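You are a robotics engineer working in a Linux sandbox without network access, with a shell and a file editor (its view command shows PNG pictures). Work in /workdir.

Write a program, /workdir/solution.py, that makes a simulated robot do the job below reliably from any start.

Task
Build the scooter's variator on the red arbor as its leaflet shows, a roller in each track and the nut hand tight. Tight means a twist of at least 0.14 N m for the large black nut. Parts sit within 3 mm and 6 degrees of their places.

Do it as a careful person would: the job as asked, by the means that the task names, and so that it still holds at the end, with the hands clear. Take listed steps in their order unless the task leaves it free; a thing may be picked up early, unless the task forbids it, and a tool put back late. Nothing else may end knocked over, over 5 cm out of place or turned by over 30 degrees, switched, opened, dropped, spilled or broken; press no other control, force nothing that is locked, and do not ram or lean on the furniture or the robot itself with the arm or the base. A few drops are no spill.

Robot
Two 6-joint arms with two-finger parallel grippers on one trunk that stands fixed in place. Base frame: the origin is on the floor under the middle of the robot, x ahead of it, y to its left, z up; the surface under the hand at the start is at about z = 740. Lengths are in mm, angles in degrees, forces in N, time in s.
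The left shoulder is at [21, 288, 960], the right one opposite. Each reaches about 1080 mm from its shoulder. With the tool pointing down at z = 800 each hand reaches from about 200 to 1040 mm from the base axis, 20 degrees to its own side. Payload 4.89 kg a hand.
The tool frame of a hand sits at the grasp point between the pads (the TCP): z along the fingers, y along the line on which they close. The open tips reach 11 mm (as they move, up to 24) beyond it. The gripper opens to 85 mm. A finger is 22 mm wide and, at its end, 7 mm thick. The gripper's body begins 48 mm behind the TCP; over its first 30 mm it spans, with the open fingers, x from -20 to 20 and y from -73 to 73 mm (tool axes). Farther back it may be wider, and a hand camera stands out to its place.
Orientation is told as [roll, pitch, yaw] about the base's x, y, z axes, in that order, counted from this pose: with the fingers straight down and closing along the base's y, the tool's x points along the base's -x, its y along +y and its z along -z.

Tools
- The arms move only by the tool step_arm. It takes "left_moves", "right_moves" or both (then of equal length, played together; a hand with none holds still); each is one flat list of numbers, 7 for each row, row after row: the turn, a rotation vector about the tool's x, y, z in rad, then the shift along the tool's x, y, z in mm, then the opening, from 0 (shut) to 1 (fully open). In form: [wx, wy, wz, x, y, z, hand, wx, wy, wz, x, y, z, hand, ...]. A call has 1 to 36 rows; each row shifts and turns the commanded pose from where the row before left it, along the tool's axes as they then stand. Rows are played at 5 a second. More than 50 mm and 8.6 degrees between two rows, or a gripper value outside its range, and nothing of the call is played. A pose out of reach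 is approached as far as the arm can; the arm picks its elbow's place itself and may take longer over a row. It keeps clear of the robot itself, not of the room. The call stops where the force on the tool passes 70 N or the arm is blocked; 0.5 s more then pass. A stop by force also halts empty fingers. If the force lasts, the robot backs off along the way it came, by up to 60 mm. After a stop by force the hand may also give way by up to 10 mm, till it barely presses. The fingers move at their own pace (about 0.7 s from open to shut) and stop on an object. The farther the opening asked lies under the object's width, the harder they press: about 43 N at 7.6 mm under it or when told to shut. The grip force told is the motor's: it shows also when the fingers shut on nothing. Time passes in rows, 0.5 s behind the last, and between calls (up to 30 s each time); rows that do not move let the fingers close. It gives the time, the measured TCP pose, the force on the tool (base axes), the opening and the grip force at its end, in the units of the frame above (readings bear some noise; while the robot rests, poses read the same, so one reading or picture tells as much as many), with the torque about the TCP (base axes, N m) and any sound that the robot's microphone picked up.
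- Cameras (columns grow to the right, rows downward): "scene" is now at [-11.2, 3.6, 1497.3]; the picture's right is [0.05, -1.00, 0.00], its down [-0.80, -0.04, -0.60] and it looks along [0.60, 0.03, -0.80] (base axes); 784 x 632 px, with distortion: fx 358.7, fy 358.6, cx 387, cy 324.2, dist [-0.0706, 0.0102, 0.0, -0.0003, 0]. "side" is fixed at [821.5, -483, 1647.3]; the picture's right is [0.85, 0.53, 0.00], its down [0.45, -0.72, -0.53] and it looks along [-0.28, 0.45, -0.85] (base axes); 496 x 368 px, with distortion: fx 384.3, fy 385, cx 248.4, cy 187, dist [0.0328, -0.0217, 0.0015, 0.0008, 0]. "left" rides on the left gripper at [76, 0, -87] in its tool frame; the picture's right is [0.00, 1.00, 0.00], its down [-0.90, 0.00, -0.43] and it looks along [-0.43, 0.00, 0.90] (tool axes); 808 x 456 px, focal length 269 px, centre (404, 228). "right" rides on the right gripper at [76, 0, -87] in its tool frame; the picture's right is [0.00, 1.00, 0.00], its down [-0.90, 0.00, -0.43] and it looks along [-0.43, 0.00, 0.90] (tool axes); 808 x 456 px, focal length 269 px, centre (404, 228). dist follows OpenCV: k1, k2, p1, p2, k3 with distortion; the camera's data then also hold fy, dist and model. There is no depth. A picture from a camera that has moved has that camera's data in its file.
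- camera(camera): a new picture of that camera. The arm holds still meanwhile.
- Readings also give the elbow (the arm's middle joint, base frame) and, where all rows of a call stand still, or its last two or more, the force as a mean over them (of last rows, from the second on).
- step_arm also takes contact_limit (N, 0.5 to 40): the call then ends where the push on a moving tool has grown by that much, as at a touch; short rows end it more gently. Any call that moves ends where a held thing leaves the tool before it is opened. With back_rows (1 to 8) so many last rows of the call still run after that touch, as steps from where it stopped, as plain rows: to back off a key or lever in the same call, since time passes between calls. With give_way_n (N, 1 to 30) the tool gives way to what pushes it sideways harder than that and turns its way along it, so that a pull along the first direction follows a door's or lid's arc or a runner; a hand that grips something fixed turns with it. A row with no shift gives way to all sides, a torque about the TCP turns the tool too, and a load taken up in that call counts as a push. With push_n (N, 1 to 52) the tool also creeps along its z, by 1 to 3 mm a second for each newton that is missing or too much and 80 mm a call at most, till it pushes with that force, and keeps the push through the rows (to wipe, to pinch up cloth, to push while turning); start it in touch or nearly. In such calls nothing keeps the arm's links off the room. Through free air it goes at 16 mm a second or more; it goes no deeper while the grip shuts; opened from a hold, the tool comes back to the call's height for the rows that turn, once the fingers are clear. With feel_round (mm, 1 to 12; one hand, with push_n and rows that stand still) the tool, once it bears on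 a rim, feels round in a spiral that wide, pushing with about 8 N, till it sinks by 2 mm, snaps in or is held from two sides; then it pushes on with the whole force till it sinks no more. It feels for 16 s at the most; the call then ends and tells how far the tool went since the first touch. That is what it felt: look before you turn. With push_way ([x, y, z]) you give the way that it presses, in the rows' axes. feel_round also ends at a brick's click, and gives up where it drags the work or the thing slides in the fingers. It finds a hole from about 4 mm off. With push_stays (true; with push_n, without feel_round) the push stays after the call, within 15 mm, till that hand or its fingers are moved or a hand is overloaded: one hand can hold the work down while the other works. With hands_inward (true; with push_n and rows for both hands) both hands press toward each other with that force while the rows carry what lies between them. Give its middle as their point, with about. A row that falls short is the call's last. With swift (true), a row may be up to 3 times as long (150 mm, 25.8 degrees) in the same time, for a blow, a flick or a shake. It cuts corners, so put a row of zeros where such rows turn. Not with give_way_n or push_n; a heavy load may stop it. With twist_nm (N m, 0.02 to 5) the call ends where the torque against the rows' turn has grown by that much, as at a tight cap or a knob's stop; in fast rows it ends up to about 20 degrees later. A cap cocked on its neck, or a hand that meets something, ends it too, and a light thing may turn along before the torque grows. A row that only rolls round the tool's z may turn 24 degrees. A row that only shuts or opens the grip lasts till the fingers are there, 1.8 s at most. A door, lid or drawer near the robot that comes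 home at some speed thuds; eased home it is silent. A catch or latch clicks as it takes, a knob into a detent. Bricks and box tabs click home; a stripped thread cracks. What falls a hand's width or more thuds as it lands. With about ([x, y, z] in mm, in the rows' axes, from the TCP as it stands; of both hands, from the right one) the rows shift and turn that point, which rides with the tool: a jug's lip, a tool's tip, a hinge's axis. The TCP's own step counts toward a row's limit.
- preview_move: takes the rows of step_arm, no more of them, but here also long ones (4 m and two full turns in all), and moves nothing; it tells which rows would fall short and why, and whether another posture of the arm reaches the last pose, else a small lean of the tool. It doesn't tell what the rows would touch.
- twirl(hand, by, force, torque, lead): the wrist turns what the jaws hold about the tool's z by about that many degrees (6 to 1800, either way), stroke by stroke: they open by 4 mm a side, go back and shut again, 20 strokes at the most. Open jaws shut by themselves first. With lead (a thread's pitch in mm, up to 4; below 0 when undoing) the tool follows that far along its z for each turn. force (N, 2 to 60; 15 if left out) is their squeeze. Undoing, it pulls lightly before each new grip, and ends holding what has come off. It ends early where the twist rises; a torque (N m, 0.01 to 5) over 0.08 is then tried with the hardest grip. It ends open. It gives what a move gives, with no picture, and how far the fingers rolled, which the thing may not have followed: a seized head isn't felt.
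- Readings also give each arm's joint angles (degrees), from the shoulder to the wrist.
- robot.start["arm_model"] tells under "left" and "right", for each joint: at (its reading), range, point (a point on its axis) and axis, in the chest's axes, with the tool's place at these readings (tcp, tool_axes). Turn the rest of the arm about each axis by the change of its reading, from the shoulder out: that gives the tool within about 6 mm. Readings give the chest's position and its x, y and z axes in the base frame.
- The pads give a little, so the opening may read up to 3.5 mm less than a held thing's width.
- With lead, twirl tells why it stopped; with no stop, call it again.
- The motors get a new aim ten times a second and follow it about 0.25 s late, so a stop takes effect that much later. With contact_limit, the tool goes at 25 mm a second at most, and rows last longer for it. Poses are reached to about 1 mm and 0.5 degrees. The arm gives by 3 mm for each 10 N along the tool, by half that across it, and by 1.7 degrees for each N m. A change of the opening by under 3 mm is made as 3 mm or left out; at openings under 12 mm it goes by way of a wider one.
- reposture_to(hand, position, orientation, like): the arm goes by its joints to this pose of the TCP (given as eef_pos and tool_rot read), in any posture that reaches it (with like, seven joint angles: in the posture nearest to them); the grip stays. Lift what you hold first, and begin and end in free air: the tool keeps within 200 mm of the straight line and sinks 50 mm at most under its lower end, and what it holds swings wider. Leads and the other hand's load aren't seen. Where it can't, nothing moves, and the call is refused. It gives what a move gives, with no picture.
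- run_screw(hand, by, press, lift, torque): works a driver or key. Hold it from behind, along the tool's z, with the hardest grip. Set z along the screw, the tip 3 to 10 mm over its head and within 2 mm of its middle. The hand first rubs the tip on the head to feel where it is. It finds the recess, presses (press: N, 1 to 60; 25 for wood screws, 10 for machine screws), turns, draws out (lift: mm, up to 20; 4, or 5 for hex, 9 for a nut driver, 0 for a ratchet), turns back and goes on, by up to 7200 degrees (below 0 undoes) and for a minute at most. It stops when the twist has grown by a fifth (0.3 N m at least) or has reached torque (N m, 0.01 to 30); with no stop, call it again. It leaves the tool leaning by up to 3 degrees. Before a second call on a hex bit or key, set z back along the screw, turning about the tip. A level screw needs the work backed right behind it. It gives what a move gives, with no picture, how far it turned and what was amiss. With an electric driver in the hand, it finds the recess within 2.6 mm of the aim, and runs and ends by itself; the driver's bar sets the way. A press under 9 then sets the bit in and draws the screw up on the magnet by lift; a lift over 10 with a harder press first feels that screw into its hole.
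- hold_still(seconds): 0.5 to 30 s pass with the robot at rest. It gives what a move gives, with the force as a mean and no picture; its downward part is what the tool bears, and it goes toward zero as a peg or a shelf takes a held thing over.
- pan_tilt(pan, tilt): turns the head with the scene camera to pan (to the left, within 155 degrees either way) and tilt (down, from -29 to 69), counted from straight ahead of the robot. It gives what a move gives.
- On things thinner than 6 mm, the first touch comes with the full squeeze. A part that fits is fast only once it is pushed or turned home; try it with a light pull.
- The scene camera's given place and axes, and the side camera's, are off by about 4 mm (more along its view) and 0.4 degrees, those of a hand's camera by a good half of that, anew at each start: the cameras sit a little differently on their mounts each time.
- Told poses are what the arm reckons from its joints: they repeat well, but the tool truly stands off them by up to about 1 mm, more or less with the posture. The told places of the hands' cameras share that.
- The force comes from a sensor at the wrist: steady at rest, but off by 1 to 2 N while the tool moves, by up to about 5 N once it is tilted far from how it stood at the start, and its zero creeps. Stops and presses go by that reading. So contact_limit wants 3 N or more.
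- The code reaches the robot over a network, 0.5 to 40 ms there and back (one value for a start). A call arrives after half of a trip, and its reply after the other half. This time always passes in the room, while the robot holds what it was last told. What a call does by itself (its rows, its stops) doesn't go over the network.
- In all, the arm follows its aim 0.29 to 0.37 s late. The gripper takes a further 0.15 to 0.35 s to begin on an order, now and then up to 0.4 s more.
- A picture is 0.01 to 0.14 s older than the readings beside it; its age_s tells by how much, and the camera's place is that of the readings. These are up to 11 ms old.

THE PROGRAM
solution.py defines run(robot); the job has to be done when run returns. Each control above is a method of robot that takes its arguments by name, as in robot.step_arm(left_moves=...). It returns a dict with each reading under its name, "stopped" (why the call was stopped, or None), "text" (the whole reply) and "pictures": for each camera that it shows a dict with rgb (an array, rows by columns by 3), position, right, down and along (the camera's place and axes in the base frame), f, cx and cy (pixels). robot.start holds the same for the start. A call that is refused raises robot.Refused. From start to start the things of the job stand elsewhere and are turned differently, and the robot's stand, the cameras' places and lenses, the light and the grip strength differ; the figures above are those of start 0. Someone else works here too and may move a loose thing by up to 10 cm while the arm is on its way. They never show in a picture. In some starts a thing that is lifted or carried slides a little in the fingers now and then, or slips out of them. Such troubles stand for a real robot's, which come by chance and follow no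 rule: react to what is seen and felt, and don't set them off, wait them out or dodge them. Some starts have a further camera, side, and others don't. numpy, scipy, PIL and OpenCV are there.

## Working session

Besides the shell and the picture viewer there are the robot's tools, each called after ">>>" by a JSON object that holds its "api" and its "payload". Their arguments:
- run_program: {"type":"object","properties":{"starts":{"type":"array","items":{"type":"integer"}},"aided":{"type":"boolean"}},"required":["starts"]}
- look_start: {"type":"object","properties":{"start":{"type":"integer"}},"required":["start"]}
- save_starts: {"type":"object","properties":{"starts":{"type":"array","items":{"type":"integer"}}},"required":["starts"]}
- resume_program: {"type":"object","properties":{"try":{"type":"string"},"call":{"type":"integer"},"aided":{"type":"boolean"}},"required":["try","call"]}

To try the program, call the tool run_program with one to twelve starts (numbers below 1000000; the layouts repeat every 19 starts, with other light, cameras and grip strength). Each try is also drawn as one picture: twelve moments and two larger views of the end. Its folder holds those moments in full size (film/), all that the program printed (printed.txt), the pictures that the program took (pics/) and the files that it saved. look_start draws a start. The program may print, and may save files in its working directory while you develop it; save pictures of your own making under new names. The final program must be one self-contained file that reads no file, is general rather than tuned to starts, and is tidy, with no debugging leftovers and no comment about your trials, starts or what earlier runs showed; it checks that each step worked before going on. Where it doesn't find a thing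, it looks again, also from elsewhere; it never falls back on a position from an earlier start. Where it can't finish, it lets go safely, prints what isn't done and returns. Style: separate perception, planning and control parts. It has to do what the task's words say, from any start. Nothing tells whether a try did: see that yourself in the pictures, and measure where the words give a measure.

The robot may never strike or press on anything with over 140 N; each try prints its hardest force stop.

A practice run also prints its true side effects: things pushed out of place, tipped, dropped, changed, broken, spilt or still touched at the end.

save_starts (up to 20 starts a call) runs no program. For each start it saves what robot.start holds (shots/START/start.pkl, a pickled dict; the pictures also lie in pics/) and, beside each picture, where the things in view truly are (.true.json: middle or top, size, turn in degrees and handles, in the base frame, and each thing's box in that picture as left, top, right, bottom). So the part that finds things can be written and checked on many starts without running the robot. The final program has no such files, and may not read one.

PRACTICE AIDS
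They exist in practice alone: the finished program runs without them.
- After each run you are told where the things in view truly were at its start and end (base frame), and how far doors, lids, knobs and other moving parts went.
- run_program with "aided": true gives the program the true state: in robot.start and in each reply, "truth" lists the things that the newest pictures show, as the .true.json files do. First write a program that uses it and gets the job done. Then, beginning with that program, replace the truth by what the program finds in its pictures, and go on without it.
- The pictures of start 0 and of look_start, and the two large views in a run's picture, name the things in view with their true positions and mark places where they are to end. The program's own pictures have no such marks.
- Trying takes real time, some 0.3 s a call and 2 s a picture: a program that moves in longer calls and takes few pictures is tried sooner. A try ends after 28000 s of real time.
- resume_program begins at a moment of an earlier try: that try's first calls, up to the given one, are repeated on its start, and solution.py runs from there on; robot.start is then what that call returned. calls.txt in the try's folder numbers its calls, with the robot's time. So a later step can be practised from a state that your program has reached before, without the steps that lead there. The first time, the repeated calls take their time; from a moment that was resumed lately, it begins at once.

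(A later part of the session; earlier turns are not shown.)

```bash
cd /workdir && cat src/g_job.py
```

```text
# =============================================================================
# Control: the job
# =============================================================================

SURVEY_HEIGHT = TABLE + 300
SURVEY_ROWS = {"left": (150, 380), "right": (-100, -320)}
ARBOR_ROOM, WORK_RADIUS = 125, 560


class Job:
    """Finds the parts and puts them on the arbor, checking each step."""

    def __init__(self, robot):
        self.hands = {side: Hand(robot, side) for side in SIDES}
        self.hand = self.hands["right"]
        self.survey = self.stack = self.board = None
        self.clutter = np.zeros(MAP_SIZE, np.float32)
        self.foreign = np.zeros(MAP_SIZE, bool)  # where bulky things stand that are not of this job
        self.surveys = 0
        self.loose = []            # the parts that lie about
        self.dead_ends = []        # spots that have proved to be no part
        self.mistaken = []         # the last places at which a large part was not found on a close look
        self.blocked = []          # grasps that met something or did not hold
        self.last_place = None     # where a missing part was last
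        self.unchecked = False     # whether the stack may have changed since it was last looked at
        self.tight = False

    # ---- what is known

    @property
    def things(self):
        return [*self.stack.things, self.board, *self.loose]

    def terrain(self, without=None):
        return Terrain([thing for thing in self.things if thing and thing is not without], self.clutter)

    @property
    def arms(self):
        return [hand.arm for hand in self.hands.values()]

    def missing(self, shapes=LEAFLET):
        return [shape for shape in shapes
                if sum(thing.shape is shape for thing in self.loose + self.stack.things) < LEAFLET[shape].count]

    # ---- getting about

    def travel(self, goal, opening=None):
        """Takes the working hand to a pose; its fingers narrow before it sets out, or widen once it has risen."""
        hand, terrain = self.hand, self.terrain()
        if opening and opening < hand.opening - 3:
            hand.narrow(opening)
        way = route(hand.arm, terrain, hand.aim, goal, opening or hand.width, hand.hold)
        if opening and opening > hand.opening and hand.aim[2] < way[0][2] - 1:
            hand.follow([way.pop(0)], careful=terrain.calls_for_care(hand.aim))
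        hand.opening = opening or hand.opening
        for careful, poses in groupby(way, terrain.calls_for_care):
            hand.follow(list(poses), careful=careful)

    def park(self):
        hand = self.hand
        rest = make_pose([430, 520 * hand.arm.outward, TABLE + 360])
        if apart(hand.aim, rest) > 5:
            if self.stack:
                self.travel(rest)
            else:
                hand.move(at_height(hand.aim, max(hand.aim[2], SURVEY_HEIGHT)))
                hand.move(rest, 42)

    def use(self, side):
        """Makes a hand the working one, with the other out of its way."""
        if side != self.hand.side:
            self.park()
            self.hand = self.hands[side]
        return self.hand

    def look_round(self, point, count=2):
        """Close pictures of a point from several sides, by the working hand unless the other sees it better."""
        terrain, views = self.terrain(), []
        plans = {side: viewpoints(hand.arm, terrain, point, hand.aim, count) for side, hand in self.hands.items()}
        hand = self.use(min(SIDES, key=lambda side: plans[side][1] + 0.6 * (side != self.hand.side)))
        for pose in plans[hand.side][0]:
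            self.travel(pose, opening=85)
            views.append(hand.look())
        return views

    # ---- finding things

    def survey_table(self):
        """Pictures of the whole table from high above, each time from somewhat other places."""
        dx, dy, yaw = [(0, 0, 0), (-70, 60, 20), (-35, -70, -20), (-100, 0, 0)][self.surveys % 4]
        views = []
        for side in sorted(SIDES, key=lambda s: s != self.hand.side):
            hand, own = self.use(side), []
            for k, y in enumerate(SURVEY_ROWS[side][::-1]):
                for x in (480, 660, 840)[::1 - 2 * k]:
                    pose = make_pose([x + dx, y + dy, SURVEY_HEIGHT], yaw)
                    if self.stack and not own:
                        self.travel(pose, opening=85)
                    hand.opening = 85
                    hand.move(pose, 42)
                    own.append(hand.look())
            if not self.stack:
                hand.mount = mount_from_pads(own[:3])
                for view in own:
                    view.remount(hand.mount)
            views.append((hand, own))
        self.survey = Survey([view for _, own in views for view in own])
        self.surveys += 1
        for hand, own in views:
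            hand.wood_hue = float(np.median([view.wood_hue for view in own]))

    def find_fixtures(self):
        """Finds the arbor and the roller board, and measures the arbor and the camera of each hand."""
        for _ in range(4):
            self.survey_table()
            arbor = self.survey.arbor()
            self.board = self.survey.board()
            if arbor and self.board:
                break
        else:
            raise GiveUp("the arbor or the roller board was not found")
        self.stack = Stack({side: arbor for side in SIDES})
        self.last_place = arbor.place
        self.add_large_parts()
        for side in sorted(SIDES, key=lambda s: s != self.hand.side):
            hand, views = self.use(side), []
            for yaw in (-110, 0, 110):
                self.travel(hand.arm.unwound([make_pose(arbor.point(0, 0, ARBOR.height + 26), yaw)])[0], opening=85)
                views.append(hand.look())
            rough = located(ARBOR, views, arbor.place, TABLE, 8)
            hand.mount, self.stack.arbors[side] = mount_and_arbor(views, hand.mount, rough)
        if apart(*(arbor.place for arbor in self.stack.arbors.values())) > 3:
            raise GiveUp("the two hands do not agree on where the arbor is")

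    def credible(self, thing):
        """Whether a fit of a large part is good enough for the place where it lies."""
        doubtful = self.foreign[cells(thing.place)] or any(apart(thing.place, place) < 8 for place in self.mistaken)
        return thing.support > (0.55 if doubtful else 0.25) and apart(thing.place, self.stack.arbor.place) < WORK_RADIUS

    def add_large_parts(self):
        fits = self.survey.large_parts(self.missing(LARGE), self.things)
        for shape in self.missing(LARGE):
            if self.surveys > 1:
                fits.append(self.survey.fallen_part(shape, self.things, self.last_place))
            found = best_of([t for t in fits if t.shape is shape and self.credible(t)], 0)
            self.loose += [found] if found else []
        self.clutter = self.survey.clutter(self.things)
        if not self.foreign.any() and not self.missing(LARGE):
            self.foreign = depth_within(self.clutter < TABLE + 60) < 25

    def examine(self, place, shapes, without=None):
        """Looks closely at a place for one of the shapes."""
        terrain = self.terrain(without)
        levels = terrain.levels(place, 9)
        views = self.look_round(np.array([place[0], place[1], max(levels) + 8]))
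        covers = [thing for thing in self.things
                  if thing is not without and thing.shape is not BOARD and apart(thing.place, place) < 130]
        if not views:
            return None
        wanted = shapes if without else self.missing(shapes)
        return (recognised(shapes, views, place, levels, covers, former=without)
                or recognised([s for s in wanted if s in RINGS], views, place, terrain.levels(place, 30), covers, 34)
                or propped(wanted, views, place, levels, covers))

    def add_small_parts(self, patience=8):
        """Looks at the survey's spots, the most promising first, till no small part is missing."""
        pegs = [self.board.point(*peg) for peg in PEGS]
        spots = [s for s in self.survey.small_spots(self.things) if apart(s.place, self.stack.arbor.place) < WORK_RADIUS]
        if self.missing(RINGS):
            spots = [spot for spot in spots if all(apart(spot.place, peg) > 20 for peg in pegs)]
            spots += [Spot(peg[:2], np.array(HUES[WASHER]), 4.0) for peg in pegs]
        while patience and (wanted := self.missing(HUES)):
            spot = max((s for s in spots if any(s.hue_gap(shape) < 0.7 for shape in wanted)),
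                       key=lambda s: self.promise(s, wanted), default=None)
            if spot is None:
                break
            spots.remove(spot)
            self.dead_ends.append(spot.place)
            on_peg = any(apart(spot.place, peg) < 1 for peg in pegs)
            thing = self.examine(spot.place, RINGS if on_peg else [s for s in HUES if spot.hue_gap(s) < 0.7])
            if thing and thing.shape in wanted and all(apart(thing.place, t.place) > 10 for t in self.loose):
                self.dead_ends.pop()
                self.loose.append(thing)
                spots = [s for s in spots if apart(s.place, thing.place) > 14]
            else:
                patience -= 1
        if not self.missing(HUES):
            self.dead_ends += [s.place for s in spots if not self.failures_at(s.place)]
        self.clutter = self.survey.clutter(self.things)

    def promise(self, spot, wanted):
        return (spot.merit - 2.5 * min(spot.hue_gap(shape) for shape in wanted)
                - apart(spot.place, self.last_place) / 500 - apart(spot.place, self.hand.aim) / 1000
                - 1.5 * self.failures_at(spot.place))

    def failures_at(self, place):
        return sum(apart(place, other) < 12 for other in self.dead_ends)

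    def search(self):
        self.survey_table()
        self.add_large_parts()
        self.add_small_parts()

    def take_stock(self):
        """Finds all the parts before any is covered by the stack."""
        if self.surveys == 1:
            self.add_small_parts(patience=4)
            if self.missing():
                self.search()

    def inspected(self, thing):
        """Measures a loose part anew."""
        found = self.examine(thing.place, [thing.shape], without=thing)
        self.loose.remove(thing)
        if found is None or self.stack.has(found):
            if thing.shape in LARGE:
                self.mistaken = [*self.mistaken[-1:], thing.place]
            else:
                self.last_place = thing.place
            raise Setback(f"the {thing.shape.name} is not where it was")
        self.loose.append(found.plain())
        return self.loose[-1]

    # ---- taking and putting down

    def untried(self, grasps):
        """The grasps unlike any that has failed, those of the working hand being preferred."""
        def fresh(g):
            return all(apart(g.pose, b.pose) > 6 or np.abs(wrap(g.pose[3:] - b.pose[3:])).max() > 16
                       or abs(g.width - b.width) > 2 for b in self.blocked)
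        return sorted(filter(fresh, grasps), key=lambda g: g.cost + 0.7 * (g.side != self.hand.side))

    def take_hold(self, grasp):
        """Closes the fingers; if they meet the corners of a faceted part, it takes that by its flats instead."""
        hand, step = self.hand, LEAFLET[grasp.thing.shape]
        held = hand.pinch(grasp.width, step.squeeze, grasp.press)
        if held and abs(grasp.thing.seen_from(hand.pose).axes[2, 2]) > 0.98:
            first, angle = hand.aim, off_flats(hand.width, step.flats)
            poses = np.array([rolled(grasp.pose, by) for by in (-angle, angle)])
            costs = hand.arm.strain(poses) + self.terrain(grasp.thing).crowding(hand.arm, poses, grasp.opening, grasp.width)
            for cost, by in sorted(zip(costs, (-angle, angle))):
                if hand.width > step.flats + 0.7 and np.isfinite(cost):
                    hand.set_fingers(grasp.opening)
                    hand.move(rolled(first, by))
                    held = hand.pinch(grasp.width, step.squeeze, 0)
        return held

    def pick(self, grasp):
        hand, thing = self.use(grasp.side), grasp.thing
        self.travel(shifted(grasp.pose, 42 * UP), opening=grasp.opening)
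        covers = [t for t in self.things if t is not thing and t.shape is not BOARD and apart(t.place, thing.place) < 130]
        now = refined(thing, [hand.look()], [0.7, 0.7, 0.1, 0.1, 0.1, 1], covers=covers, reaches=(2, 1.5))
        if now.support < 0.3:
            self.blocked.append(grasp)
            raise Setback(f"the {thing.shape.name} is not to be seen under the hand")
        goal = shifted(grasp.pose, now.place - thing.place)
        hand.line_up(at_height(goal, hand.aim[2]))
        if hand.feel_down(goal[2]) > 2.5 or not self.take_hold(grasp):
            hand.set_fingers(grasp.opening)
            hand.rise(40)
            self.blocked.append(grasp)
            raise Setback(f"the fingers did not get hold of the {thing.shape.name}")
        view = hand.first_view = hand.look()
        twist = 0 if thing.shape is PLATE else view.pose[3] - goal[3]
        hand.hold = in_fingers(replace(now, axes=thing.axes), view, twist).seen_from(view.pose)
        self.loose.remove(thing)
        self.last_place = thing.place
        hand.rise(thing.shape.height if thing.foot > TABLE + 30 else 20)

    def check_hold(self):
        """Looks at the carried part; tells how far it has slid and swung in the fingers."""
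        hand = self.hand
        view, before = hand.look(), hand.hold
        hand.hold = still_in_fingers(hand.held, view, hand.first_view).seen_from(view.pose)
        return float(np.linalg.norm(hand.hold.place - before.place)), slant(hand.hold.axes[:, 2] @ before.axes)

    def put_down(self, flip=0.0):
        """Sets the held part on a free place of the table."""
        hand, held = self.hand, self.hand.held
        places = free_places(self.survey, self.things, self.clutter, hand.aim, held.shape.radius)
        level, as_it_comes = (flipped(thing, hand.pose[3], flip) for thing in (held.settled(), held))
        for attitude in (as_it_comes.settled(), level, as_it_comes):
            goal = table_pose(hand.arm, self.terrain(), places, hand.hold, attitude, hand.held_width)
            if goal is not None:
                break
        else:
            raise GiveUp(f"there is no room to put the {held.shape.name} down")
        self.last_place = goal
        self.travel(shifted(goal, 22 * UP))
        hand.feel_down(goal[2] - 4, step=2.0, limit=3.5)
        if held.shape is FACE and 45 < hand.held.lean < 90:
            self.loose.append(hand.held.on_table())
            hand.let_go(6.5)
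            for pose in laying_down(hand.aim):
                hand.move(pose, 6)
        else:
            self.loose.append(hand.held)
            hand.let_go(6.5 if held.shape is FACE else 14)
        hand.rise(35)
        return self.loose[-1]

    def move_aside(self, thing):
        """Brings a part, just measured, to a free place and, if it can, upright."""
        plan = turning_grasps if thing.shape is FACE else moving_grasps
        grasps = self.untried(plan(thing, self.arms, self.terrain(thing)))
        if not grasps:
            self.blocked.clear()
            raise Setback(f"there is no way to take the {thing.shape.name}")
        self.pick(grasps[0])
        return self.put_down(grasps[0].flip)

    def slide(self, ring, push, to):
        """Pushes a ring along with one finger, whose tip rides on the top, and measures it anew."""
        side, start, by = push
        hand = self.use(side)
        self.travel(shifted(start, 15 * UP), opening=STRADDLE)
        hand.set_fingers(STRADDLE)
        hand.line_up(shifted(start, 6 * UP))
        hand.feel_down(start[2] - 6, step=1.5, limit=3)
        pressed = shifted(hand.aim, -UP)
        hand.follow([pressed, *straight(pressed, shifted(pressed, by), 7)], touch=15)
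        hand.move(shifted(hand.aim, -3 * unit(by)))
        hand.rise(25)
        self.loose.remove(ring)
        self.loose.append(replace(ring, place=np.array([*to[:2], ring.place[2]])))
        return self.inspected(self.loose[-1])

    def feel_for_edge(self, side, over, outward):
        """From a pose about over an edge, finds the one at which the open fingers only just go down past it."""
        hand, on_top, past = self.use(side), -16.0, 16.0
        self.travel(shifted(over, 15 * UP), opening=STRADDLE)
        hand.set_fingers(STRADDLE)
        while past - on_top > 0.6:
            middle = (on_top + past) / 2
            hand.line_up(shifted(over, middle * outward + 2 * UP))
            on_top, past = (middle, past) if hand.feel_down(over[2] - 8, step=1.5, limit=3) > 2.5 else (on_top, middle)
            hand.move(at_height(hand.aim, over[2] + 2))
        if max(past, -on_top) == 16:
            self.search()
            raise Setback("an edge is not where it seemed to be")
        return shifted(over, (past + 0.6) * outward - 6 * UP)

    def take_over_edge(self, ring):
        """Pushes a thin ring half way over an edge of what it lies on, and picks it up by its overhanging sides."""
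        def needed(plan):
            if plan is None:
                raise Setback(f"there is no way to push the {ring.shape.name} to an edge")
            return plan

        on_board = ring.foot > TABLE + 5
        edges = carried(BOARD_EDGES, self.board.axes, self.board.point(0, 0, 0)) if on_board else self.survey.table_edges()
        top = Top(enclosed(edges) if on_board else self.survey.table, edges, self.terrain(ring))
        edge, outward = needed(top.best_edge(ring, self.arms))
        for _ in range(12):
            if apart(ring.place, edge - RUN_UP * outward) > 7:
                ring = self.slide(ring, *needed(top.push_toward(ring, self.arms, edge - RUN_UP * outward)))
        side, over = needed(top.stroke(self.arms, edge + 12 * outward, np.zeros(3), bearing(outward)))
        pose = self.feel_for_edge(side, over, outward)
        to = pose[:3] - 14.3 * outward
        ring = self.slide(ring, needed(top.push(ring, [self.hand.arm], to, bearing(outward))), to)
        aside = np.cross(outward, UP) * (np.cross(outward, UP) @ (ring.place - to))
        self.pick(Grasp(ring, side, shifted(pose, aside), LEAFLET[ring.shape].flats, STRADDLE, 0))

    def small_parts_near(self, place, within, without=None):
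        near = [t for t in self.loose if t.shape not in LARGE and t is not without and apart(t.place, place) < within]
        return sorted(near, key=lambda t: apart(t.place, place))

    def clear_arbor(self):
        """Takes away the small parts that the pulley face would cover or put out of reach."""
        while near := [t for t in self.small_parts_near(self.stack.arbor.place, ARBOR_ROOM)
                       if t.shape in (SLIDE, SLEEVE, NUT) or apart(t.place, self.stack.arbor.place) < 90]:
            self.move_aside(self.inspected(near[-1]))

    def take(self, shape):
        """Picks up a part so that it can go on the arbor, first making room or setting it upright."""
        for _ in range(3):
            if any(thing.shape is shape for thing in self.loose):
                break
            self.search()
        else:
            raise GiveUp(f"no {shape.name} was found")
        thing = min((t for t in self.loose if t.shape is shape), key=lambda t: apart(t.place, self.stack.arbor.place))
        for _ in range(6):
            thing = self.inspected(thing)
            on_top = self.small_parts_near(thing.place, shape.radius) if shape in LARGE else []
            grasps = self.untried(mounting_grasps(thing, self.arms, self.terrain(thing)))
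            grasp = next((g for g in grasps if seat_pose(self.hands[g.side].arm, thing.seen_from(g.pose),
                                                         self.stack.free_seats(shape, g.side))), None)
            if on_top:
                self.move_aside(self.inspected(on_top[0]))
            elif shape is SHIM and thing.lean < 8 and thing.foot < TABLE + 14:
                return self.take_over_edge(thing)
            elif grasp and (grasp.cost < 6 or shape not in TUMBLING):
                return self.pick(grasp)
            elif shape in (CUP, PLATE) or shape is FACE and thing.lean < 130:
                self.blocked.clear()
                raise Setback(f"there is no way to take the {shape.name}")
            else:
                thing = self.move_aside(thing)
        raise Setback(f"the {shape.name} could not be set ready")

    # ---- building

    def over_seat(self):
        """The held part's seat, the pose at which it is let go, and the one from which it is lowered."""
        hand = self.hand
        shape, tip = hand.hold.shape, self.stack.arbors[hand.side].point(0, 0, ARBOR.height)
        found = seat_pose(hand.arm, hand.hold, self.stack.free_seats(shape, hand.side))
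        if found is None:
            raise Setback(f"the {shape.name} cannot be brought to its seat as it is held")
        goal, seat = found
        above = 24 if shape in (ROLLER, SLIDE) else tip[2] + 8 - seat.foot
        return seat, at_height(goal, max(goal[2] + LEAFLET[shape].drop, tip[2] - 46)), shifted(goal, above * UP)

    def lower_in(self, seat, goal):
        """Feels the held part down to its depth, trying round about wherever it catches."""
        hand, step = self.hand, LEAFLET[seat.shape]
        centre, least, nudges = goal, np.inf, []
        pace = 2.0 if seat.shape in (ROLLER, SLIDE, PLATE, NUT) else 3.5
        go_aside = hand.line_up if seat.shape in (ROLLER, SLIDE) else hand.move
        while (short := hand.feel_down(goal[2], pace)) > step.enough:
            if short < least - 4:
                centre, least, nudges = hand.aim, short, list(step.nudges)
            if not nudges:
                raise Setback(f"the {seat.shape.name} does not go in")
            x, y, yaw = nudges.pop(0)
            hand.move(at_height(hand.aim, centre[2] + 4))
            go_aside(shifted(centre, turn("z", seat.yaw) @ [x, y, 4]) + [0, 0, 0, yaw, 0, 0])

    def screw_nut_on(self):
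        for _ in range(4):
            if TWIST_REACHED in self.hand.twirl(900, force=20, torque=HAND_TIGHT, lead=THREAD_PITCH):
                self.tight = True
                return

    def screw_nut_off(self, nut):
        """Takes a nut that sits badly off the thread again."""
        hand = self.hand
        grasps = mounting_grasps(replace(nut, axes=turn("z", nut.yaw)), [hand.arm], self.terrain(nut))
        if not grasps:
            raise GiveUp("the nut sits badly and is out of reach")
        self.tight, self.unchecked = False, True
        self.travel(shifted(grasps[0].pose, 30 * UP), opening=grasps[0].opening)
        hand.feel_down(grasps[0].pose[2])
        self.loose.remove(nut)
        if any(CAME_OFF in hand.twirl(-900, force=20, torque=1.0, lead=-THREAD_PITCH) for _ in range(4)):
            hand.pinch(LEAFLET[NUT].width, LEAFLET[NUT].squeeze, 0)
            hand.hold = grasps[0].thing.seen_from(grasps[0].pose)
        hand.rise(30)

    def put_in(self):
        """Brings the held part to its seat and lets it go there."""
        hand = self.hand
        shape, self.unchecked = hand.hold.shape, True
        self.last_place = self.stack.arbor.place
        self.travel(self.over_seat()[2])
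        slid, swung = self.check_hold()
        if slid > 4 or swung > 6:
            raise Setback(f"the {shape.name} has slid in the fingers")
        seat, goal, above = self.over_seat()
        hand.line_up(above)
        try:
            self.lower_in(seat, goal)
            if shape is NUT:
                self.screw_nut_on()
            else:
                hand.let_go(5.5 if shape is ROLLER else 8 if shape is SLIDE else 11)
        finally:
            hand.move(at_height(hand.aim, above[2] + 5), 12)

    def note_fall(self, shape):
        """Notes where a part fell; if a large one may hang on the post, it looks for that from a safe height."""
        self.last_place = self.hand.pose
        if shape in self.missing(LARGE) and apart(self.last_place, self.stack.arbor.place) < 90:
            views = self.look_round(self.stack.arbor.point(0, 0, ARBOR.height + shape.height - 20), 3)
            if caught := caught_on_post(self.stack, shape, views):
                self.loose.append(caught)
                self.unchecked = False

    def check_stack(self, shape):
        """Looks which seats of a kind of part are taken; if a part is amiss, it looks again from all sides."""
        middle = self.stack.arbor.point(0, 0, LEAFLET[shape].foot + 10)
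        elsewhere = [t for t in self.loose if t.shape is not shape or t.foot < TABLE + 45]
        for count in (2, 4):
            views = self.look_round(middle, count)
            astray = read_stack(self.stack, shape, views, self.hand.side)
            self.loose = list(elsewhere)
            if sum(t.shape is shape for t in self.things) == LEAFLET[shape].count and not astray:
                break
        else:
            stray = best_of([t for t in (*astray, stray_on_stack(self.stack, shape, views, self.hand.side)) if t], 0)
            if stray and self.missing([shape]):
                self.loose.append(stray)
        self.unchecked = False

    def do_step(self, shape):
        """Puts all parts of one kind on the arbor; after a setback it looks again and goes on from there."""
        setbacks, fallen = 0, False
        while True:
            try:
                if self.hand.hold:
                    self.put_down()
                if fallen:
                    self.note_fall(shape)
                    fallen = False
                if self.unchecked:
                    self.check_stack(shape)
                if len(self.stack.parts[shape]) == LEAFLET[shape].count:
                    return
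                if shape is PLATE and setbacks:
                    self.unchecked = True
                    self.do_step(ROLLER)
                if shape is FACE:
                    self.take_stock()
                    self.clear_arbor()
                if shape is NUT and (on_thread := self.small_parts_near(self.stack.arbor.place, 5)):
                    self.screw_nut_off(on_thread[0])
                else:
                    self.take(shape)
                    self.put_in()
            except Setback as why:
                setbacks, fallen = setbacks + 1, fallen or isinstance(why, Fall)
                if setbacks > 7 + LEAFLET[shape].count:
                    raise GiveUp(str(why)) from why

    def build(self):
        self.park()
        self.hand = self.hands["left"]
        self.find_fixtures()
        for shape in LEAFLET:
            self.do_step(shape)

    def finish(self):
        """Puts down what is still held, and takes the hands away."""
        for action in (lambda: self.hand.hold and self.put_down(), self.park):
            try:
                action()
            except (Setback, GiveUp) as why:
                print("While clearing up:", why)

    def undone(self):
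        left = [shape.name for shape, step in LEAFLET.items()
                if not self.stack or len(self.stack.parts[shape]) < step.count]
        return left + ([] if self.tight else ["tightening the nut"])


def run(robot):
    job = Job(robot)
    try:
        job.build()
    except (GiveUp, Setback, robot.Refused) as why:
        print("Stopped:", why)
    job.finish()
    print("Not done: " + ", ".join(job.undone()) if job.undone() else "The variator is built and its nut is hand tight.")
```

```bash
cd /workdir && cat src/e_plan.py
```

```text
# =============================================================================
# Planning: the leaflet, and how each part is held and put in
# =============================================================================

def spiral(*radii):
    return [(*(r * heading(a))[:2], 0) for r in radii for a in (0, 180, 90, 270, 45, 225, 135, 315)]


ANY_YAW = tuple(range(0, 360, 10))
BY_SIXTHS = tuple(range(0, 360, 60))
SIDEWAYS = [(0, y * s, 0) for y in (1.2, 2.4) for s in (1, -1)]
ROUND_RIB = [(x, y, 0) for x, y in ((-1, 0), (1, 0), (0, 1), (0, -1), (-1, 1.3), (-1, -1.3), (1, 1), (1, -1))]
ROUND_POST = spiral(1.2, 2.4)
NOTCH_SEARCH = [(0, 0, a) for a in (4, -4, 8, -8, 13, -13)] + ROUND_POST


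@dataclass(frozen=True)
class Step:
    """One picture of the leaflet."""
    count: int            # how many of the part go on
    foot: float           # the height of its seat over the table
    tips: float           # how far over its foot the finger tips hold it
    width: float          # its width there
    yaws: tuple           # the hand's yaws against the part's that give this hold
    enough: float         # how far short of its depth it may be let go
    nudges: list          # where to try when it catches: along the seat's x and y, and in yaw
    drop: float = 0.0     # how far over its seat it is let go
    squeeze: float = 8.0
    leeway: float = 1.0   # how much higher the tips may hold it
    flats: float = np.inf  # if it has eight facets there, its width across them


LEAFLET = {
    FACE: Step(1, 36.0, 28.0, 29.5, ANY_YAW, 12, ROUND_POST, squeeze=10, flats=28.6),
    SHIM: Step(1, 70.0, -2.5, 29.8, ANY_YAW, 12, ROUND_POST, drop=3, squeeze=5.5, leeway=4.5, flats=28.6),
    SLEEVE: Step(1, 72.0, 12.0, 22.6, ANY_YAW, 12, ROUND_POST, leeway=4, flats=22.2),
    CUP: Step(1, 71.4, 22.0, 35.6, BY_SIXTHS, 8, ROUND_POST),
    ROLLER: Step(6, 82.0, 9.5, 14.0, (0, 180), 1.6, SIDEWAYS, drop=3),
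    PLATE: Step(1, 101.2, 4.5, 26.3, ANY_YAW, 2.5, NOTCH_SEARCH, flats=24.8),
    SLIDE: Step(3, 96.2, 9.5, 19.0, (0, 180), 2.5, ROUND_RIB),
    GEAR: Step(1, 112.6, 2.5, 55.5, ANY_YAW, 6, ROUND_POST),
    WASHER: Step(1, 122.6, -2.0, 26.2, ANY_YAW, 8, ROUND_POST, drop=3, squeeze=5.5, leeway=4.5, flats=25.0),
    NUT: Step(1, 125.7, 3.0, 19.0, BY_SIXTHS, 4, spiral(1.0, 2.0), drop=8.6, leeway=2),
}
LARGE = (FACE, CUP, PLATE, GEAR)
RINGS = (SHIM, WASHER)
TUMBLING = (SLEEVE, ROLLER, SLIDE, NUT)
THREAD_PITCH, HAND_TIGHT = 1.75, 0.28


class Stack:
    """The arbor, as each hand has measured it, and the parts that are on it."""

    def __init__(self, arbors):
        self.arbors = arbors
        self.parts = {shape: [] for shape in LEAFLET}

    @property
    def arbor(self):
        return self.arbors["left"]

    @property
    def things(self):
        return [self.arbor, *(thing for things in self.parts.values() for thing in things)]

    def has(self, thing):
        """Whether a thing takes up the room of one of its kind that is in its seat."""
        return any(np.linalg.norm(thing.place - other.place) < 14 for other in self.parts[thing.shape])

    def seats(self, shape, side):
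        """All places of a kind of part, taken or not."""
        base, rest = self.arbors[side].point(0, 0, 0), shape.rests[0]
        z = base[2] + LEAFLET[shape].foot + rest.height
        if shape in (ROLLER, SLIDE):
            carrier, radius, angles = (CUP, 30.5, TRACKS) if shape is ROLLER else (PLATE, 43.1, RIBS)
            carrier = self.parts[carrier][0]
            return [Thing(shape, np.array([*(carrier.place + radius * heading(carrier.yaw + a))[:2], z]),
                          turn("z", carrier.yaw + a) @ rest.axes) for a in angles]
        yaw = self.parts[CUP][0].yaw if shape is PLATE else self.arbor.yaw + 180
        return [Thing(shape, np.array([*base[:2], z]), turn("z", yaw))]

    def free_seats(self, shape, side):
        return [seat for seat in self.seats(shape, side)
                if all(apart(seat.place, thing.place) > 10 for thing in self.parts[shape])]


# =============================================================================
# Planning: reach and clearance
# =============================================================================

class Arm:
    """Where an arm's wrist lies for poses of its tool, and how well it reaches them."""

    def __init__(self, start, side):
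        model, chest = start["arm_model"][side], np.array(start["chest axes"])
        points = np.array([*model["point"], model["tcp"]]) @ chest + start["chest position"]
        axes = np.array(model["axis"]) @ chest
        wrist = points[6] + axes[6] * ((points[5] - points[6]) @ axes[6])
        self.side, self.outward = side, 1 if side == "left" else -1
        self.pivot = points[0]
        self.span = sum(np.linalg.norm(np.cross(points[b] - points[a], axes[1])) for a, b in ((1, 3), (3, 4)))
        self.offset = (wrist - self.pivot) @ axes[1]
        self.link = abs((wrist - points[4]) @ axes[5])
        self.hand = np.linalg.norm(wrist - points[7])
        self.unreached = []

    def posture(self, poses):
        """For each pose: the three joints of the wrist, the arm's bearing and the hand's twist against it."""
        axes = tool_axes(poses)
        wrist = poses[:, :3] - self.hand * axes[..., 2]
        away = (wrist - self.pivot)[:, :2]
        facing = bearing(away) - np.degrees(np.arcsin(np.clip(self.offset / np.linalg.norm(away, axis=1), -1, 1)))
        across = heading(facing + 90)
        ahead = unit(np.cross(axes[..., 2], across))
        twist = np.degrees(np.arctan2(-(axes[..., 0] * np.cross(ahead, axes[..., 2])).sum(axis=1),
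                                      -(axes[..., 0] * ahead).sum(axis=1)))
        bend = wrist - self.link * ahead
        return np.stack([wrist, bend, bend - self.offset * across], axis=1), facing, twist

    def unwound(self, poses):
        """The poses, each with that count of its yaw which the wrist can turn to."""
        poses = np.array(poses, float)
        _, facing, twist = self.posture(poses)
        poses[:, 3] = facing + twist + wrap(poses[:, 3] - facing - twist)
        return poses

    def reaches(self, poses):
        stretch = np.linalg.norm(self.posture(poses)[0][:, 2] - self.pivot, axis=1)
        return (stretch > 160) & (stretch < self.span - 12)

    def strain(self, poses):
        """A cost for each pose, endless if it is out of reach, locks the wrist or lies too far on the other arm's side."""
        joints, facing, twist = self.posture(poses)
        crossing = np.maximum(-self.outward * poses[:, 1],
                              -self.outward * joints[:, 0, 1] + np.maximum(330 - joints[:, 0, 0], 0))
        locking = np.abs((tool_axes(poses)[..., 2] * heading(facing + 90)).sum(axis=1))
        within = (np.abs(twist) < 164) & (locking < 0.88) & self.reaches(poses) & (crossing < 270)
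        failures = sum((np.abs(poses - pose) < [40, 40, 100, 25, 25, 25]).all(axis=1) for pose in self.unreached)
        return np.where(within, (twist / 130) ** 2 + np.maximum(crossing, 0) / 150 + 8 * failures, np.inf)


@lru_cache
def hand_points(*widths):
    """Points on the finger pads, and on the rest of the hand with its camera, in the tool frame."""
    def filled(box, step):
        return box_corners(*(np.linspace(a, b, int(abs(b - a) / step) + 2) for a, b in box))

    boxes = [gripper_boxes(width) for width in widths]
    pads = [filled(box, 7) for b in boxes for box in (b[0], b[3])]
    rest = [filled(box, 16) for b in boxes for box in (b[1], b[2], b[4], b[5])]
    rest += [filled(((22, 97), (-15, 15), (-115, -83)), 16), filled(((-22, 22), (-45, 45), (-100, -48)), 22)]
    rest += [circle(38, z, 14)[:, :3] for z in (-100, -135, -170, -205)]
    return np.vstack(pads), np.vstack(rest)


class Terrain:
    """Height maps of the table: one of the known things, and one with all else that may stand there."""

    def __init__(self, things, clutter):
        self.known = np.max([np.full(MAP_SIZE, TABLE, np.float32), *(thing.relief for thing in things)], axis=0)
        self.all = np.maximum(self.known, clutter).astype(np.float32)
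        self.unsure = widened(clutter.astype(np.float32), 110) > TABLE + 70
        self.maps = {}

    def lack(self, poses, points, margin, wary, floor=TABLE):
        """How far each pose must rise for its points (in the tool or the base frame) to keep a margin to the sides."""
        if (margin, wary) not in self.maps:
            self.maps[margin, wary] = widened(self.all if wary else self.known, margin)
        if points.ndim == 2:
            points = poses[:, None, :3] + points @ np.swapaxes(tool_axes(poses), 1, 2)
        return (np.maximum(self.maps[margin, wary][cells(points)], floor) - points[..., 2]).max(axis=1)

    def wrist_lack(self, arm, poses, wary):
        return self.lack(poses, arm.posture(poses)[0] - 62 * UP, 56, wary)

    def headroom_lack(self, arm, poses, width, load=None, floor=TABLE):
        """How far each pose must rise to pass well clear of everything, with its load."""
        points = np.vstack([*hand_points(round(width)), *([load.shape.hull @ load.axes.T + load.place] if load else [])])
        lack = np.maximum(self.lack(poses, points, 12, False, floor), self.lack(poses, points, 6, True)) + 14
        return np.minimum(np.maximum(lack, self.wrist_lack(arm, poses, True)), TABLE + 300 - poses[:, 2])

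    def crowding(self, arm, poses, opening, width):
        """A cost for gripping at each pose, endless if the hand would touch a known thing."""
        pads, rest = hand_points(round(opening), round(width))
        touches = ((self.lack(poses, pads, 2, False) > 0) | (self.lack(poses, rest, 4, False) > -2)
                   | (self.wrist_lack(arm, poses, False) > 0))
        cost = (1.5 * (self.lack(poses, pads, 4, False) > 0) + 0.7 * (self.lack(poses, pads, 8, False) > 0)
                + 1.0 * (self.lack(poses, rest, 12, False) > 0))
        for lack in (self.lack(poses, pads, 4, True), self.lack(poses, rest, 8, True), self.wrist_lack(arm, poses, True)):
            cost = cost + np.maximum(lack, 0) / 12
        return np.where(touches, np.inf, cost)

    def calls_for_care(self, pose):
        """Whether a pose is so near something tall and unknown that the hand should feel its way there."""
        return bool(self.unsure[cells(pose)] and pose[2] < TABLE + 250)

    def levels(self, place, within):
        """The heights on which something near a place may rest."""
        heights = np.sort(self.known[np.linalg.norm(MAP - place[:2], axis=-1) < within])
        groups = np.split(heights, np.flatnonzero(np.diff(heights) > 1.8) + 1)
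        return [float(np.median(g)) for g in groups if len(g) > 0.15 * len(heights)]

    def in_sight(self, eyes, point, from_distance):
        """Whether each eye sees a point, leaving aside what is close to that point."""
        rays = unit(eyes - point)
        samples = point + rays[:, None] * np.arange(from_distance, 130, 3.0)[:, None]
        return (self.known[cells(samples)] < samples[..., 2]).all(axis=1)


def straight(start, goal, step):
    """The poses of a straight move, one for each row."""
    way = goal - start
    count = int(max(1, np.ceil(np.linalg.norm(way[:3]) / step), np.ceil(np.abs(way[3:]).sum() / 8)))
    return [start + way * (k + 1) / count for k in range(count)]


def hop(arm, terrain, start, goal, width, load):
    """A way that passes over whatever lies between or may have been put there; a load goes no higher than that takes."""
    fine = np.array([start, *straight(start, goal, 8)])
    if load:
        fine[1:-1, 2] = min(start[2], goal[2])
    step = 30 if load else 42
    floor = TABLE + (apart(start, goal) > 30) * (31 if load else 45)
    needed = fine[:, 2] + np.maximum(terrain.headroom_lack(arm, fine, width, load, floor), 0)
    along = np.linspace(0, max(apart(start, goal), 1), len(fine))
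    fine[:, 2] = (needed - (1.5 if load else 0.8) * np.maximum(np.abs(along[:, None] - along) - step, 0)).max(axis=1)
    way = [start]
    for k, pose in enumerate(fine):
        if k in (0, len(fine) - 1) or len(straight(way[-1], fine[k + 1], step)) > 1:
            way += straight(way[-1], pose, step)
    return way[1:] + straight(way[-1], goal, step)


def route(arm, terrain, start, goal, width, load):
    """The way to a goal: over what lies between or, if that is tall, round it on the robot's side."""
    def effort(way):
        poses = np.array([start, *way])
        return np.linalg.norm(np.diff(poses[:, :3], axis=0), axis=1).sum() + 500 * (~arm.reaches(poses)).sum()

    ways = [hop(arm, terrain, start, goal, width, load)]
    if max(pose[2] for pose in ways[0]) > max(start[2], goal[2], TABLE + 170) + 10 or effort(ways[0]) > 1000:
        for x in (780, 700, 620):
            corners = np.array([make_pose([min(p[0], x), p[1], max(p[2], TABLE + 100)], *p[3:]) for p in (start, goal)])
            corners[:, 2] += np.maximum(terrain.headroom_lack(arm, corners, width, load), 0)
            ways.append([pose for a, b in zip([start, *corners], [*corners, goal])
                         for pose in hop(arm, terrain, a, b, width, load)])
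    return min(ways, key=effort)


def viewpoints(arm, terrain, point, now, count=2):
    """Poses from which the hand camera sees a point closely, from different sides, and their mean cost."""
    poses = arm.unwound([make_pose(point + 58 * turn("ZY", yaw, pitch) @ UP, yaw, pitch)
                         for pitch in (0, 25) for yaw in range(0, 360, 15)])
    rise = np.maximum(terrain.headroom_lack(arm, poses, 85), 0)
    poses[:, 2] += rise
    eyes = poses[:, :3] + tool_axes(poses) @ [76, 0, -87]
    cost = rise / 25 + poses[:, 4] / 5 + 0.5 * arm.strain(poses) + 6 * ~terrain.in_sight(eyes, point, 14)
    chosen, total = [], 0.0
    for _ in range(count):
        best = np.argmin(cost + np.abs(poses[:, 3] - (chosen[-1] if chosen else now)[3]) / 300)
        total += min(cost[best], 30)
        if np.isfinite(cost[best]):
            chosen.append(poses[best])
            cost = cost + 8 * (np.abs(wrap(poses[:, 3] - poses[best, 3])) < 88)
    return chosen, total / count


# =============================================================================
# Planning: grasps
# =============================================================================

FINGER_CORNER = np.array([11.0, 0.0, 22.5])


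@dataclass
class Grasp:
    """A way to take a thing."""
    thing: Thing
    side: str
    pose: np.ndarray
    width: float
    opening: float
    cost: float
    flip: float = 0.0     # the turn that it gets if it is only put elsewhere
    press: float = 0.0    # how much deeper the hand then aims, to keep its tips on what a thin ring lies on


def poses_for(arm, hold, seat, period):
    """The poses that bring a held thing to a seat, turned by any multiple of a period (0: anyhow)."""
    turns = Rotation.from_euler("z", np.arange(0, 360, max(period, 10))[:, None], degrees=True).as_matrix()
    axes = turns @ seat.axes @ hold.axes.T
    angles = Rotation.from_matrix(axes @ TOOL_DOWN).as_euler("ZYX", degrees=True)
    return arm.unwound(np.hstack([seat.place - axes @ hold.place, angles]))


def seat_pose(arm, hold, seats):
    """The easiest pose that brings a held part to one of the seats, and that seat; or None."""
    period = 0 if hold.shape in (GEAR, NUT) else hold.shape.rests[0].period
    options = [(cost, pose, seat) for seat in seats for poses in [poses_for(arm, hold, seat, period)]
               for cost, pose in zip(arm.strain(poses), poses) if np.isfinite(cost)]
    return min(options, key=lambda o: o[0])[1:] if options else None


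def mounting_grasps(thing, arms, terrain):
    """The grasps with which a part can go straight on the arbor, best first."""
    step, grasps = LEAFLET[thing.shape], []
    if thing.lean > (7 if thing.shape in TUMBLING else 35):
        return grasps
    frame, thin = thing.axes @ thing.shape.rests[0].axes.T, step.tips < 0
    tcp = thing.place + frame[:, 2] * (step.tips - thing.shape.rests[0].height + tip_reach(step.width))
    angles = Rotation.from_matrix([frame @ turn("z", yaw) for yaw in step.yaws]).as_euler("ZYX", degrees=True)
    for arm, (slack, cost) in product(arms, ((10 if thing.shape is CUP or thin else 14, 0), (8, 1.2))):
        poses = arm.unwound([make_pose(tcp, *a) for a in angles])
        pads = hand_points(round(step.width + slack), round(step.width))[0]
        rise = np.clip(terrain.lack(poses, pads, 2, False) + 0.3, 0, step.leeway)
        poses[:, 2] += rise
        costs = cost + rise / 2 + arm.strain(poses) + terrain.crowding(arm, poses, step.width + slack, step.width)
        grasps += [Grasp(thing, arm.side, pose, step.width, step.width + slack, c, press=thin * r)
                   for pose, c, r in zip(poses, costs, rise) if np.isfinite(c)]
    return sorted(grasps, key=lambda g: g.cost)


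def off_flats(width, flats):
    """The angle by which fingers stand off two of a part's eight facets, from the width that they measure."""
    return 22.5 - float(np.degrees(np.arccos(min(max(width / flats, 1) * np.cos(np.radians(22.5)), 1))))


def flipped(thing, yaw, flip):
    return thing.moved(np.array([0, 0, 0, 0, flip, 0]), turn("z", yaw))


def moving_grasps(thing, arms, terrain):
    """The grasps with which a small part can be put elsewhere, and on the way set upright; best first."""
    grasps, thin = [], LEAFLET[thing.shape].tips < 0
    period = 90 if thing.shape is SLIDE or abs(thing.axes[2, 2]) < 0.9 else 60 if thing.shape is NUT else 15
    for angle in range(0, 360, 15):
        yaw, square = thing.yaw + angle, angle % period == 0
        width = float(np.ptp(thing.edges @ heading(yaw + 90)))
        skew = abs(np.sin(2 * np.arccos(np.clip(thing.axes[:, 2] @ heading(yaw + 90), -1, 1)))) + (not square)
        holds = [(pitch, 0, aside, abs(pitch) / 25 + abs(aside) / 2 + 12 * (thing.lean > 45))
                 for pitch, aside in product((0, -20, 20, -35, 35, 50), (0, -2, 2, -5, 5, -8, 8))]
        holds += [(pitch, flip, 0, 0 if flipped(thing, yaw, flip).lean < 30 else 6) for pitch, flip in ((-35, 90), (55, -90))
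                  if square and flipped(thing, yaw, flip).lean < thing.lean - 45]
        deepest = [moving_pose(thing, width, yaw, *hold[:3]) for hold in holds]
        for arm, (slack, more) in product(arms, ((14, 0), (8, 1.2))):
            poses = arm.unwound(deepest)
            pads = hand_points(round(width + slack), round(width))[0]
            poses[:, 2] += np.maximum(terrain.lack(poses, pads, 2, False) + (0.3 if thin else 1), 0)
            bite = tip_reach(width) - np.array([thing.seen_from(pose).place[2] for pose in poses])
            under_middle = thing.place[2] - poses[:, 2] - (pads @ tool_axes(poses)[:, 2].T).min(axis=0)
            shallow = np.maximum(0.8 - under_middle, 0)
            costs = (more + 6 * skew + (3 - bite) / 2 + 4 * (shallow > 0) + 2 * shallow + arm.strain(poses)
                     + terrain.crowding(arm, poses, width + slack, width))
            costs[(bite < -4) | (shallow > 4)] = np.inf
            grasps += [Grasp(thing, arm.side, pose, width, width + slack, cost + hold[3], hold[1], 2.5 * (thin or short > 0))
                       for pose, cost, hold, short in zip(poses, costs, holds, shallow) if np.isfinite(cost)]
    return sorted(grasps, key=lambda g: g.cost)


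def moving_pose(thing, width, yaw, pitch, flip, aside):
    """The pose for a deep hold with which the thing, once flipped, still reaches lower than the fingers."""
    pose = make_pose(thing.place, yaw, pitch)
    pose = shifted(pose, tool_axes(pose) @ [aside, 0, 3 - tip_reach(width)])
    if not flip:
        return pose
    new_up = -np.sign(flip) * heading(yaw)
    pads = pose[:3] + hand_points(round(width))[0] @ tool_axes(pose).T
    return shifted(pose, new_up * max((thing.edges @ new_up).min() - (pads @ new_up).min(), 0))


def turning_grasps(face, arms, terrain):
    """The grasps that stand an upturned pulley face on its rim: the fingers' corners go in between its boss and its vanes."""
    axes = [face.axes @ turn("XZY", 180, yaw, -35) for yaw in ANY_YAW]
    poses = [make_pose(face.point(0, 0, 7), *a) for a in Rotation.from_matrix(axes).as_euler("ZYX", degrees=True)]
    grasps = []
    for arm in arms:
        own = arm.unwound([shifted(pose, -tool_axes(pose) @ FINGER_CORNER) for pose in poses])
        costs = arm.strain(own) + terrain.crowding(arm, own, 42, 34)
        grasps += [Grasp(face, arm.side, pose, 34, 42, cost, flip=110) for pose, cost in zip(own, costs) if np.isfinite(cost)]
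    return grasps


def laying_down(pose):
    """The poses with which the fingers, on which a disc leans, draw their corners out of it and let it slide down."""
    corner, steep = pose[:3] + tool_axes(pose) @ FINGER_CORNER, make_pose([0, 0, 0], pose[3], 30)
    return [shifted(steep, corner + back * heading(pose[3]) - down * UP - tool_axes(steep) @ FINGER_CORNER)
            for back, down in ((13, 7), (80, 24))]


def table_pose(arm, terrain, places, hold, attitude, width):
    """The easiest pose that sets a held thing on the table at one of the places, in a given attitude.

    A thing that is left lying gets its top toward the robot, from where it can be set upright.
    """
    options = []
    for rank, place in enumerate(places):
        seat = replace(attitude, place=np.array([*place, TABLE + attitude.place[2] - attitude.foot]))
        poses = poses_for(arm, hold, seat, 0)
        costs = 0.3 * rank + arm.strain(poses) + terrain.crowding(arm, poses + [0, 0, 4, 0, 0, 0], width + 14, width)
        costs += 2 * (hold.shape in ONE_WAY_UP) * (tool_axes(poses) @ hold.axes[:, 2])[:, 0]
        options += [(cost, pose) for cost, pose in zip(costs, poses) if np.isfinite(cost)]
    return min(options, key=lambda o: o[0])[1] if options else None


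def free_places(survey, things, clutter, near, radius):
    """Other places on the bare table with room for a part and a slanted hand, away from the arbor; the best first."""
    room = depth_within(survey.bare & ~footprint(things)) - radius
    wrist_room = np.minimum(depth_within(clutter < TABLE + 100), MAP[..., 0] - 180)
    arbor = next(thing for thing in things if thing.shape is ARBOR)
    from_arbor, way = (np.linalg.norm(MAP - place[:2], axis=-1) for place in (arbor.place, near))
    fair = (room > 23) & (wrist_room > 130) & (from_arbor > 150) & (way > 50) & (np.abs(MAP) < [850, 480]).all(axis=-1)
    merit = fair * (200 + np.minimum(room, 63) + np.minimum(wrist_room, 250) / 4 - way / 8)
    places = []
    while len(places) < 8 and merit.max() > 0:
        places.append(MAP[np.unravel_index(merit.argmax(), MAP_SIZE)])
        merit[np.linalg.norm(MAP - places[-1], axis=-1) < 70] = 0
    return places


# =============================================================================
# Planning: pushing a ring that is too thin to be pinched off a bare top
# =============================================================================

STRADDLE, RUN_UP = 38.0, 45.0


def way_lengths(place, region):
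    """For each cell of the map, about how long the way to it from a place is within a region; endless if there is none."""
    reached, lengths = np.zeros(MAP_SIZE, np.uint8), np.zeros(MAP_SIZE, np.int16)
    reached[cells(place)] = 1
    for _ in range(600):
        lengths += 1 - reached
        reached = widened(reached, CELL) & region
    return np.where(reached, CELL * lengths, np.inf)


class Top:
    """The top of the board or of the table, and the ways along which a ring can be pushed on it."""

    def __init__(self, region, edges, terrain):
        self.edges, self.terrain, self.level = edges, terrain, edges[0, 2]
        self.room = np.minimum(depth_within(terrain.all < self.level + 1), depth_within(terrain.all < TABLE + 150) - 70)
        self.depth = depth_within(region)

    def free(self, ring):
        """Where the ring's middle may come to be; near its present place, the margins are as small as they are there."""
        here, close = cells(ring.place), np.linalg.norm(MAP - ring.place[:2], axis=-1) < 40
        return ((self.room > np.where(close, min(self.room[here] - 2, 19), 19))
                & (self.depth > np.where(close, min(self.depth[here] - 2, 9), 9)))

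    def best_edge(self, ring, arms):
        """The point of an edge to which the ring is pushed most easily, and the outward direction there; or None."""
        points, outward = self.edges[:, :3], np.cross(self.edges[:, 3:], UP)
        run_ups = points - np.linspace(0, RUN_UP + 12, 8)[:, None, None] * outward
        poses = np.array([make_pose(point + 12 * way + 30 * UP, bearing(way)) for point, way in zip(points, outward)])
        costs = np.min([arm.strain(p) + self.terrain.crowding(arm, p, STRADDLE, 28)
                        for arm in arms for p in (poses, poses + [0, 0, 0, 180, 0, 0])], axis=0)
        costs += way_lengths(ring.place, self.free(ring))[cells(points - RUN_UP * outward)] / 100
        costs[(self.depth[cells(run_ups[-1])] < 28) | (self.room[cells(run_ups)].min(axis=0) < 26)] = np.inf
        return (points[costs.argmin()], outward[costs.argmin()]) if np.isfinite(costs.min()) else None

    def stroke(self, arms, place, by, yaw):
        """The arm, and its first pose, whose open fingers keep clearest on a straight way close over the top; or None."""
        start, options = make_pose([*place[:2], self.level + 3 + tip_reach(STRADDLE)], yaw), []
        for arm, half_turn in product(arms, (0, 180)):
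            poses = arm.unwound(np.array([start, *straight(start, shifted(start, by), 10)]) + [0, 0, 0, half_turn, 0, 0])
            costs = arm.strain(poses) + self.terrain.crowding(arm, poses, STRADDLE, STRADDLE)
            options.append((costs.max(), arm.side, poses[0]))
        cost, side, pose = min(options, key=lambda o: o[0])
        return (side, pose) if np.isfinite(cost) else None

    def push(self, ring, arms, to, facing):
        """The arm, first pose and shift with which a finger, facing in a direction, pushes the ring to a place; or None."""
        by = (to - ring.place + heading(facing) * (STRADDLE - LEAFLET[ring.shape].flats) / 2) * [1, 1, 0]
        found = self.stroke(arms, ring.place, by, facing + 90)
        return found and (*found, by)

    def push_toward(self, ring, arms, goal):
        """The straight push that brings the ring farthest on its way to a goal, and where it ends; or None."""
        free, facings = self.free(ring), np.arange(0, 360, 2.0)
        rays = ring.place + heading(facings)[:, None] * np.arange(6, 160, 1.5)[:, None]
        costs = way_lengths(goal, free)[cells(rays)] + 3 * np.maximum(33 - self.room[cells(rays)], 0)
        costs[~np.logical_and.accumulate(free[cells(rays)], axis=1)] = np.inf
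        for k in np.argsort(costs.min(axis=1))[:np.isfinite(costs[:, 0]).sum()]:
            to = rays[k, costs[k].argmin()]
            if push := self.push(ring, arms, to, facings[k]):
                return push, to
        return None
```

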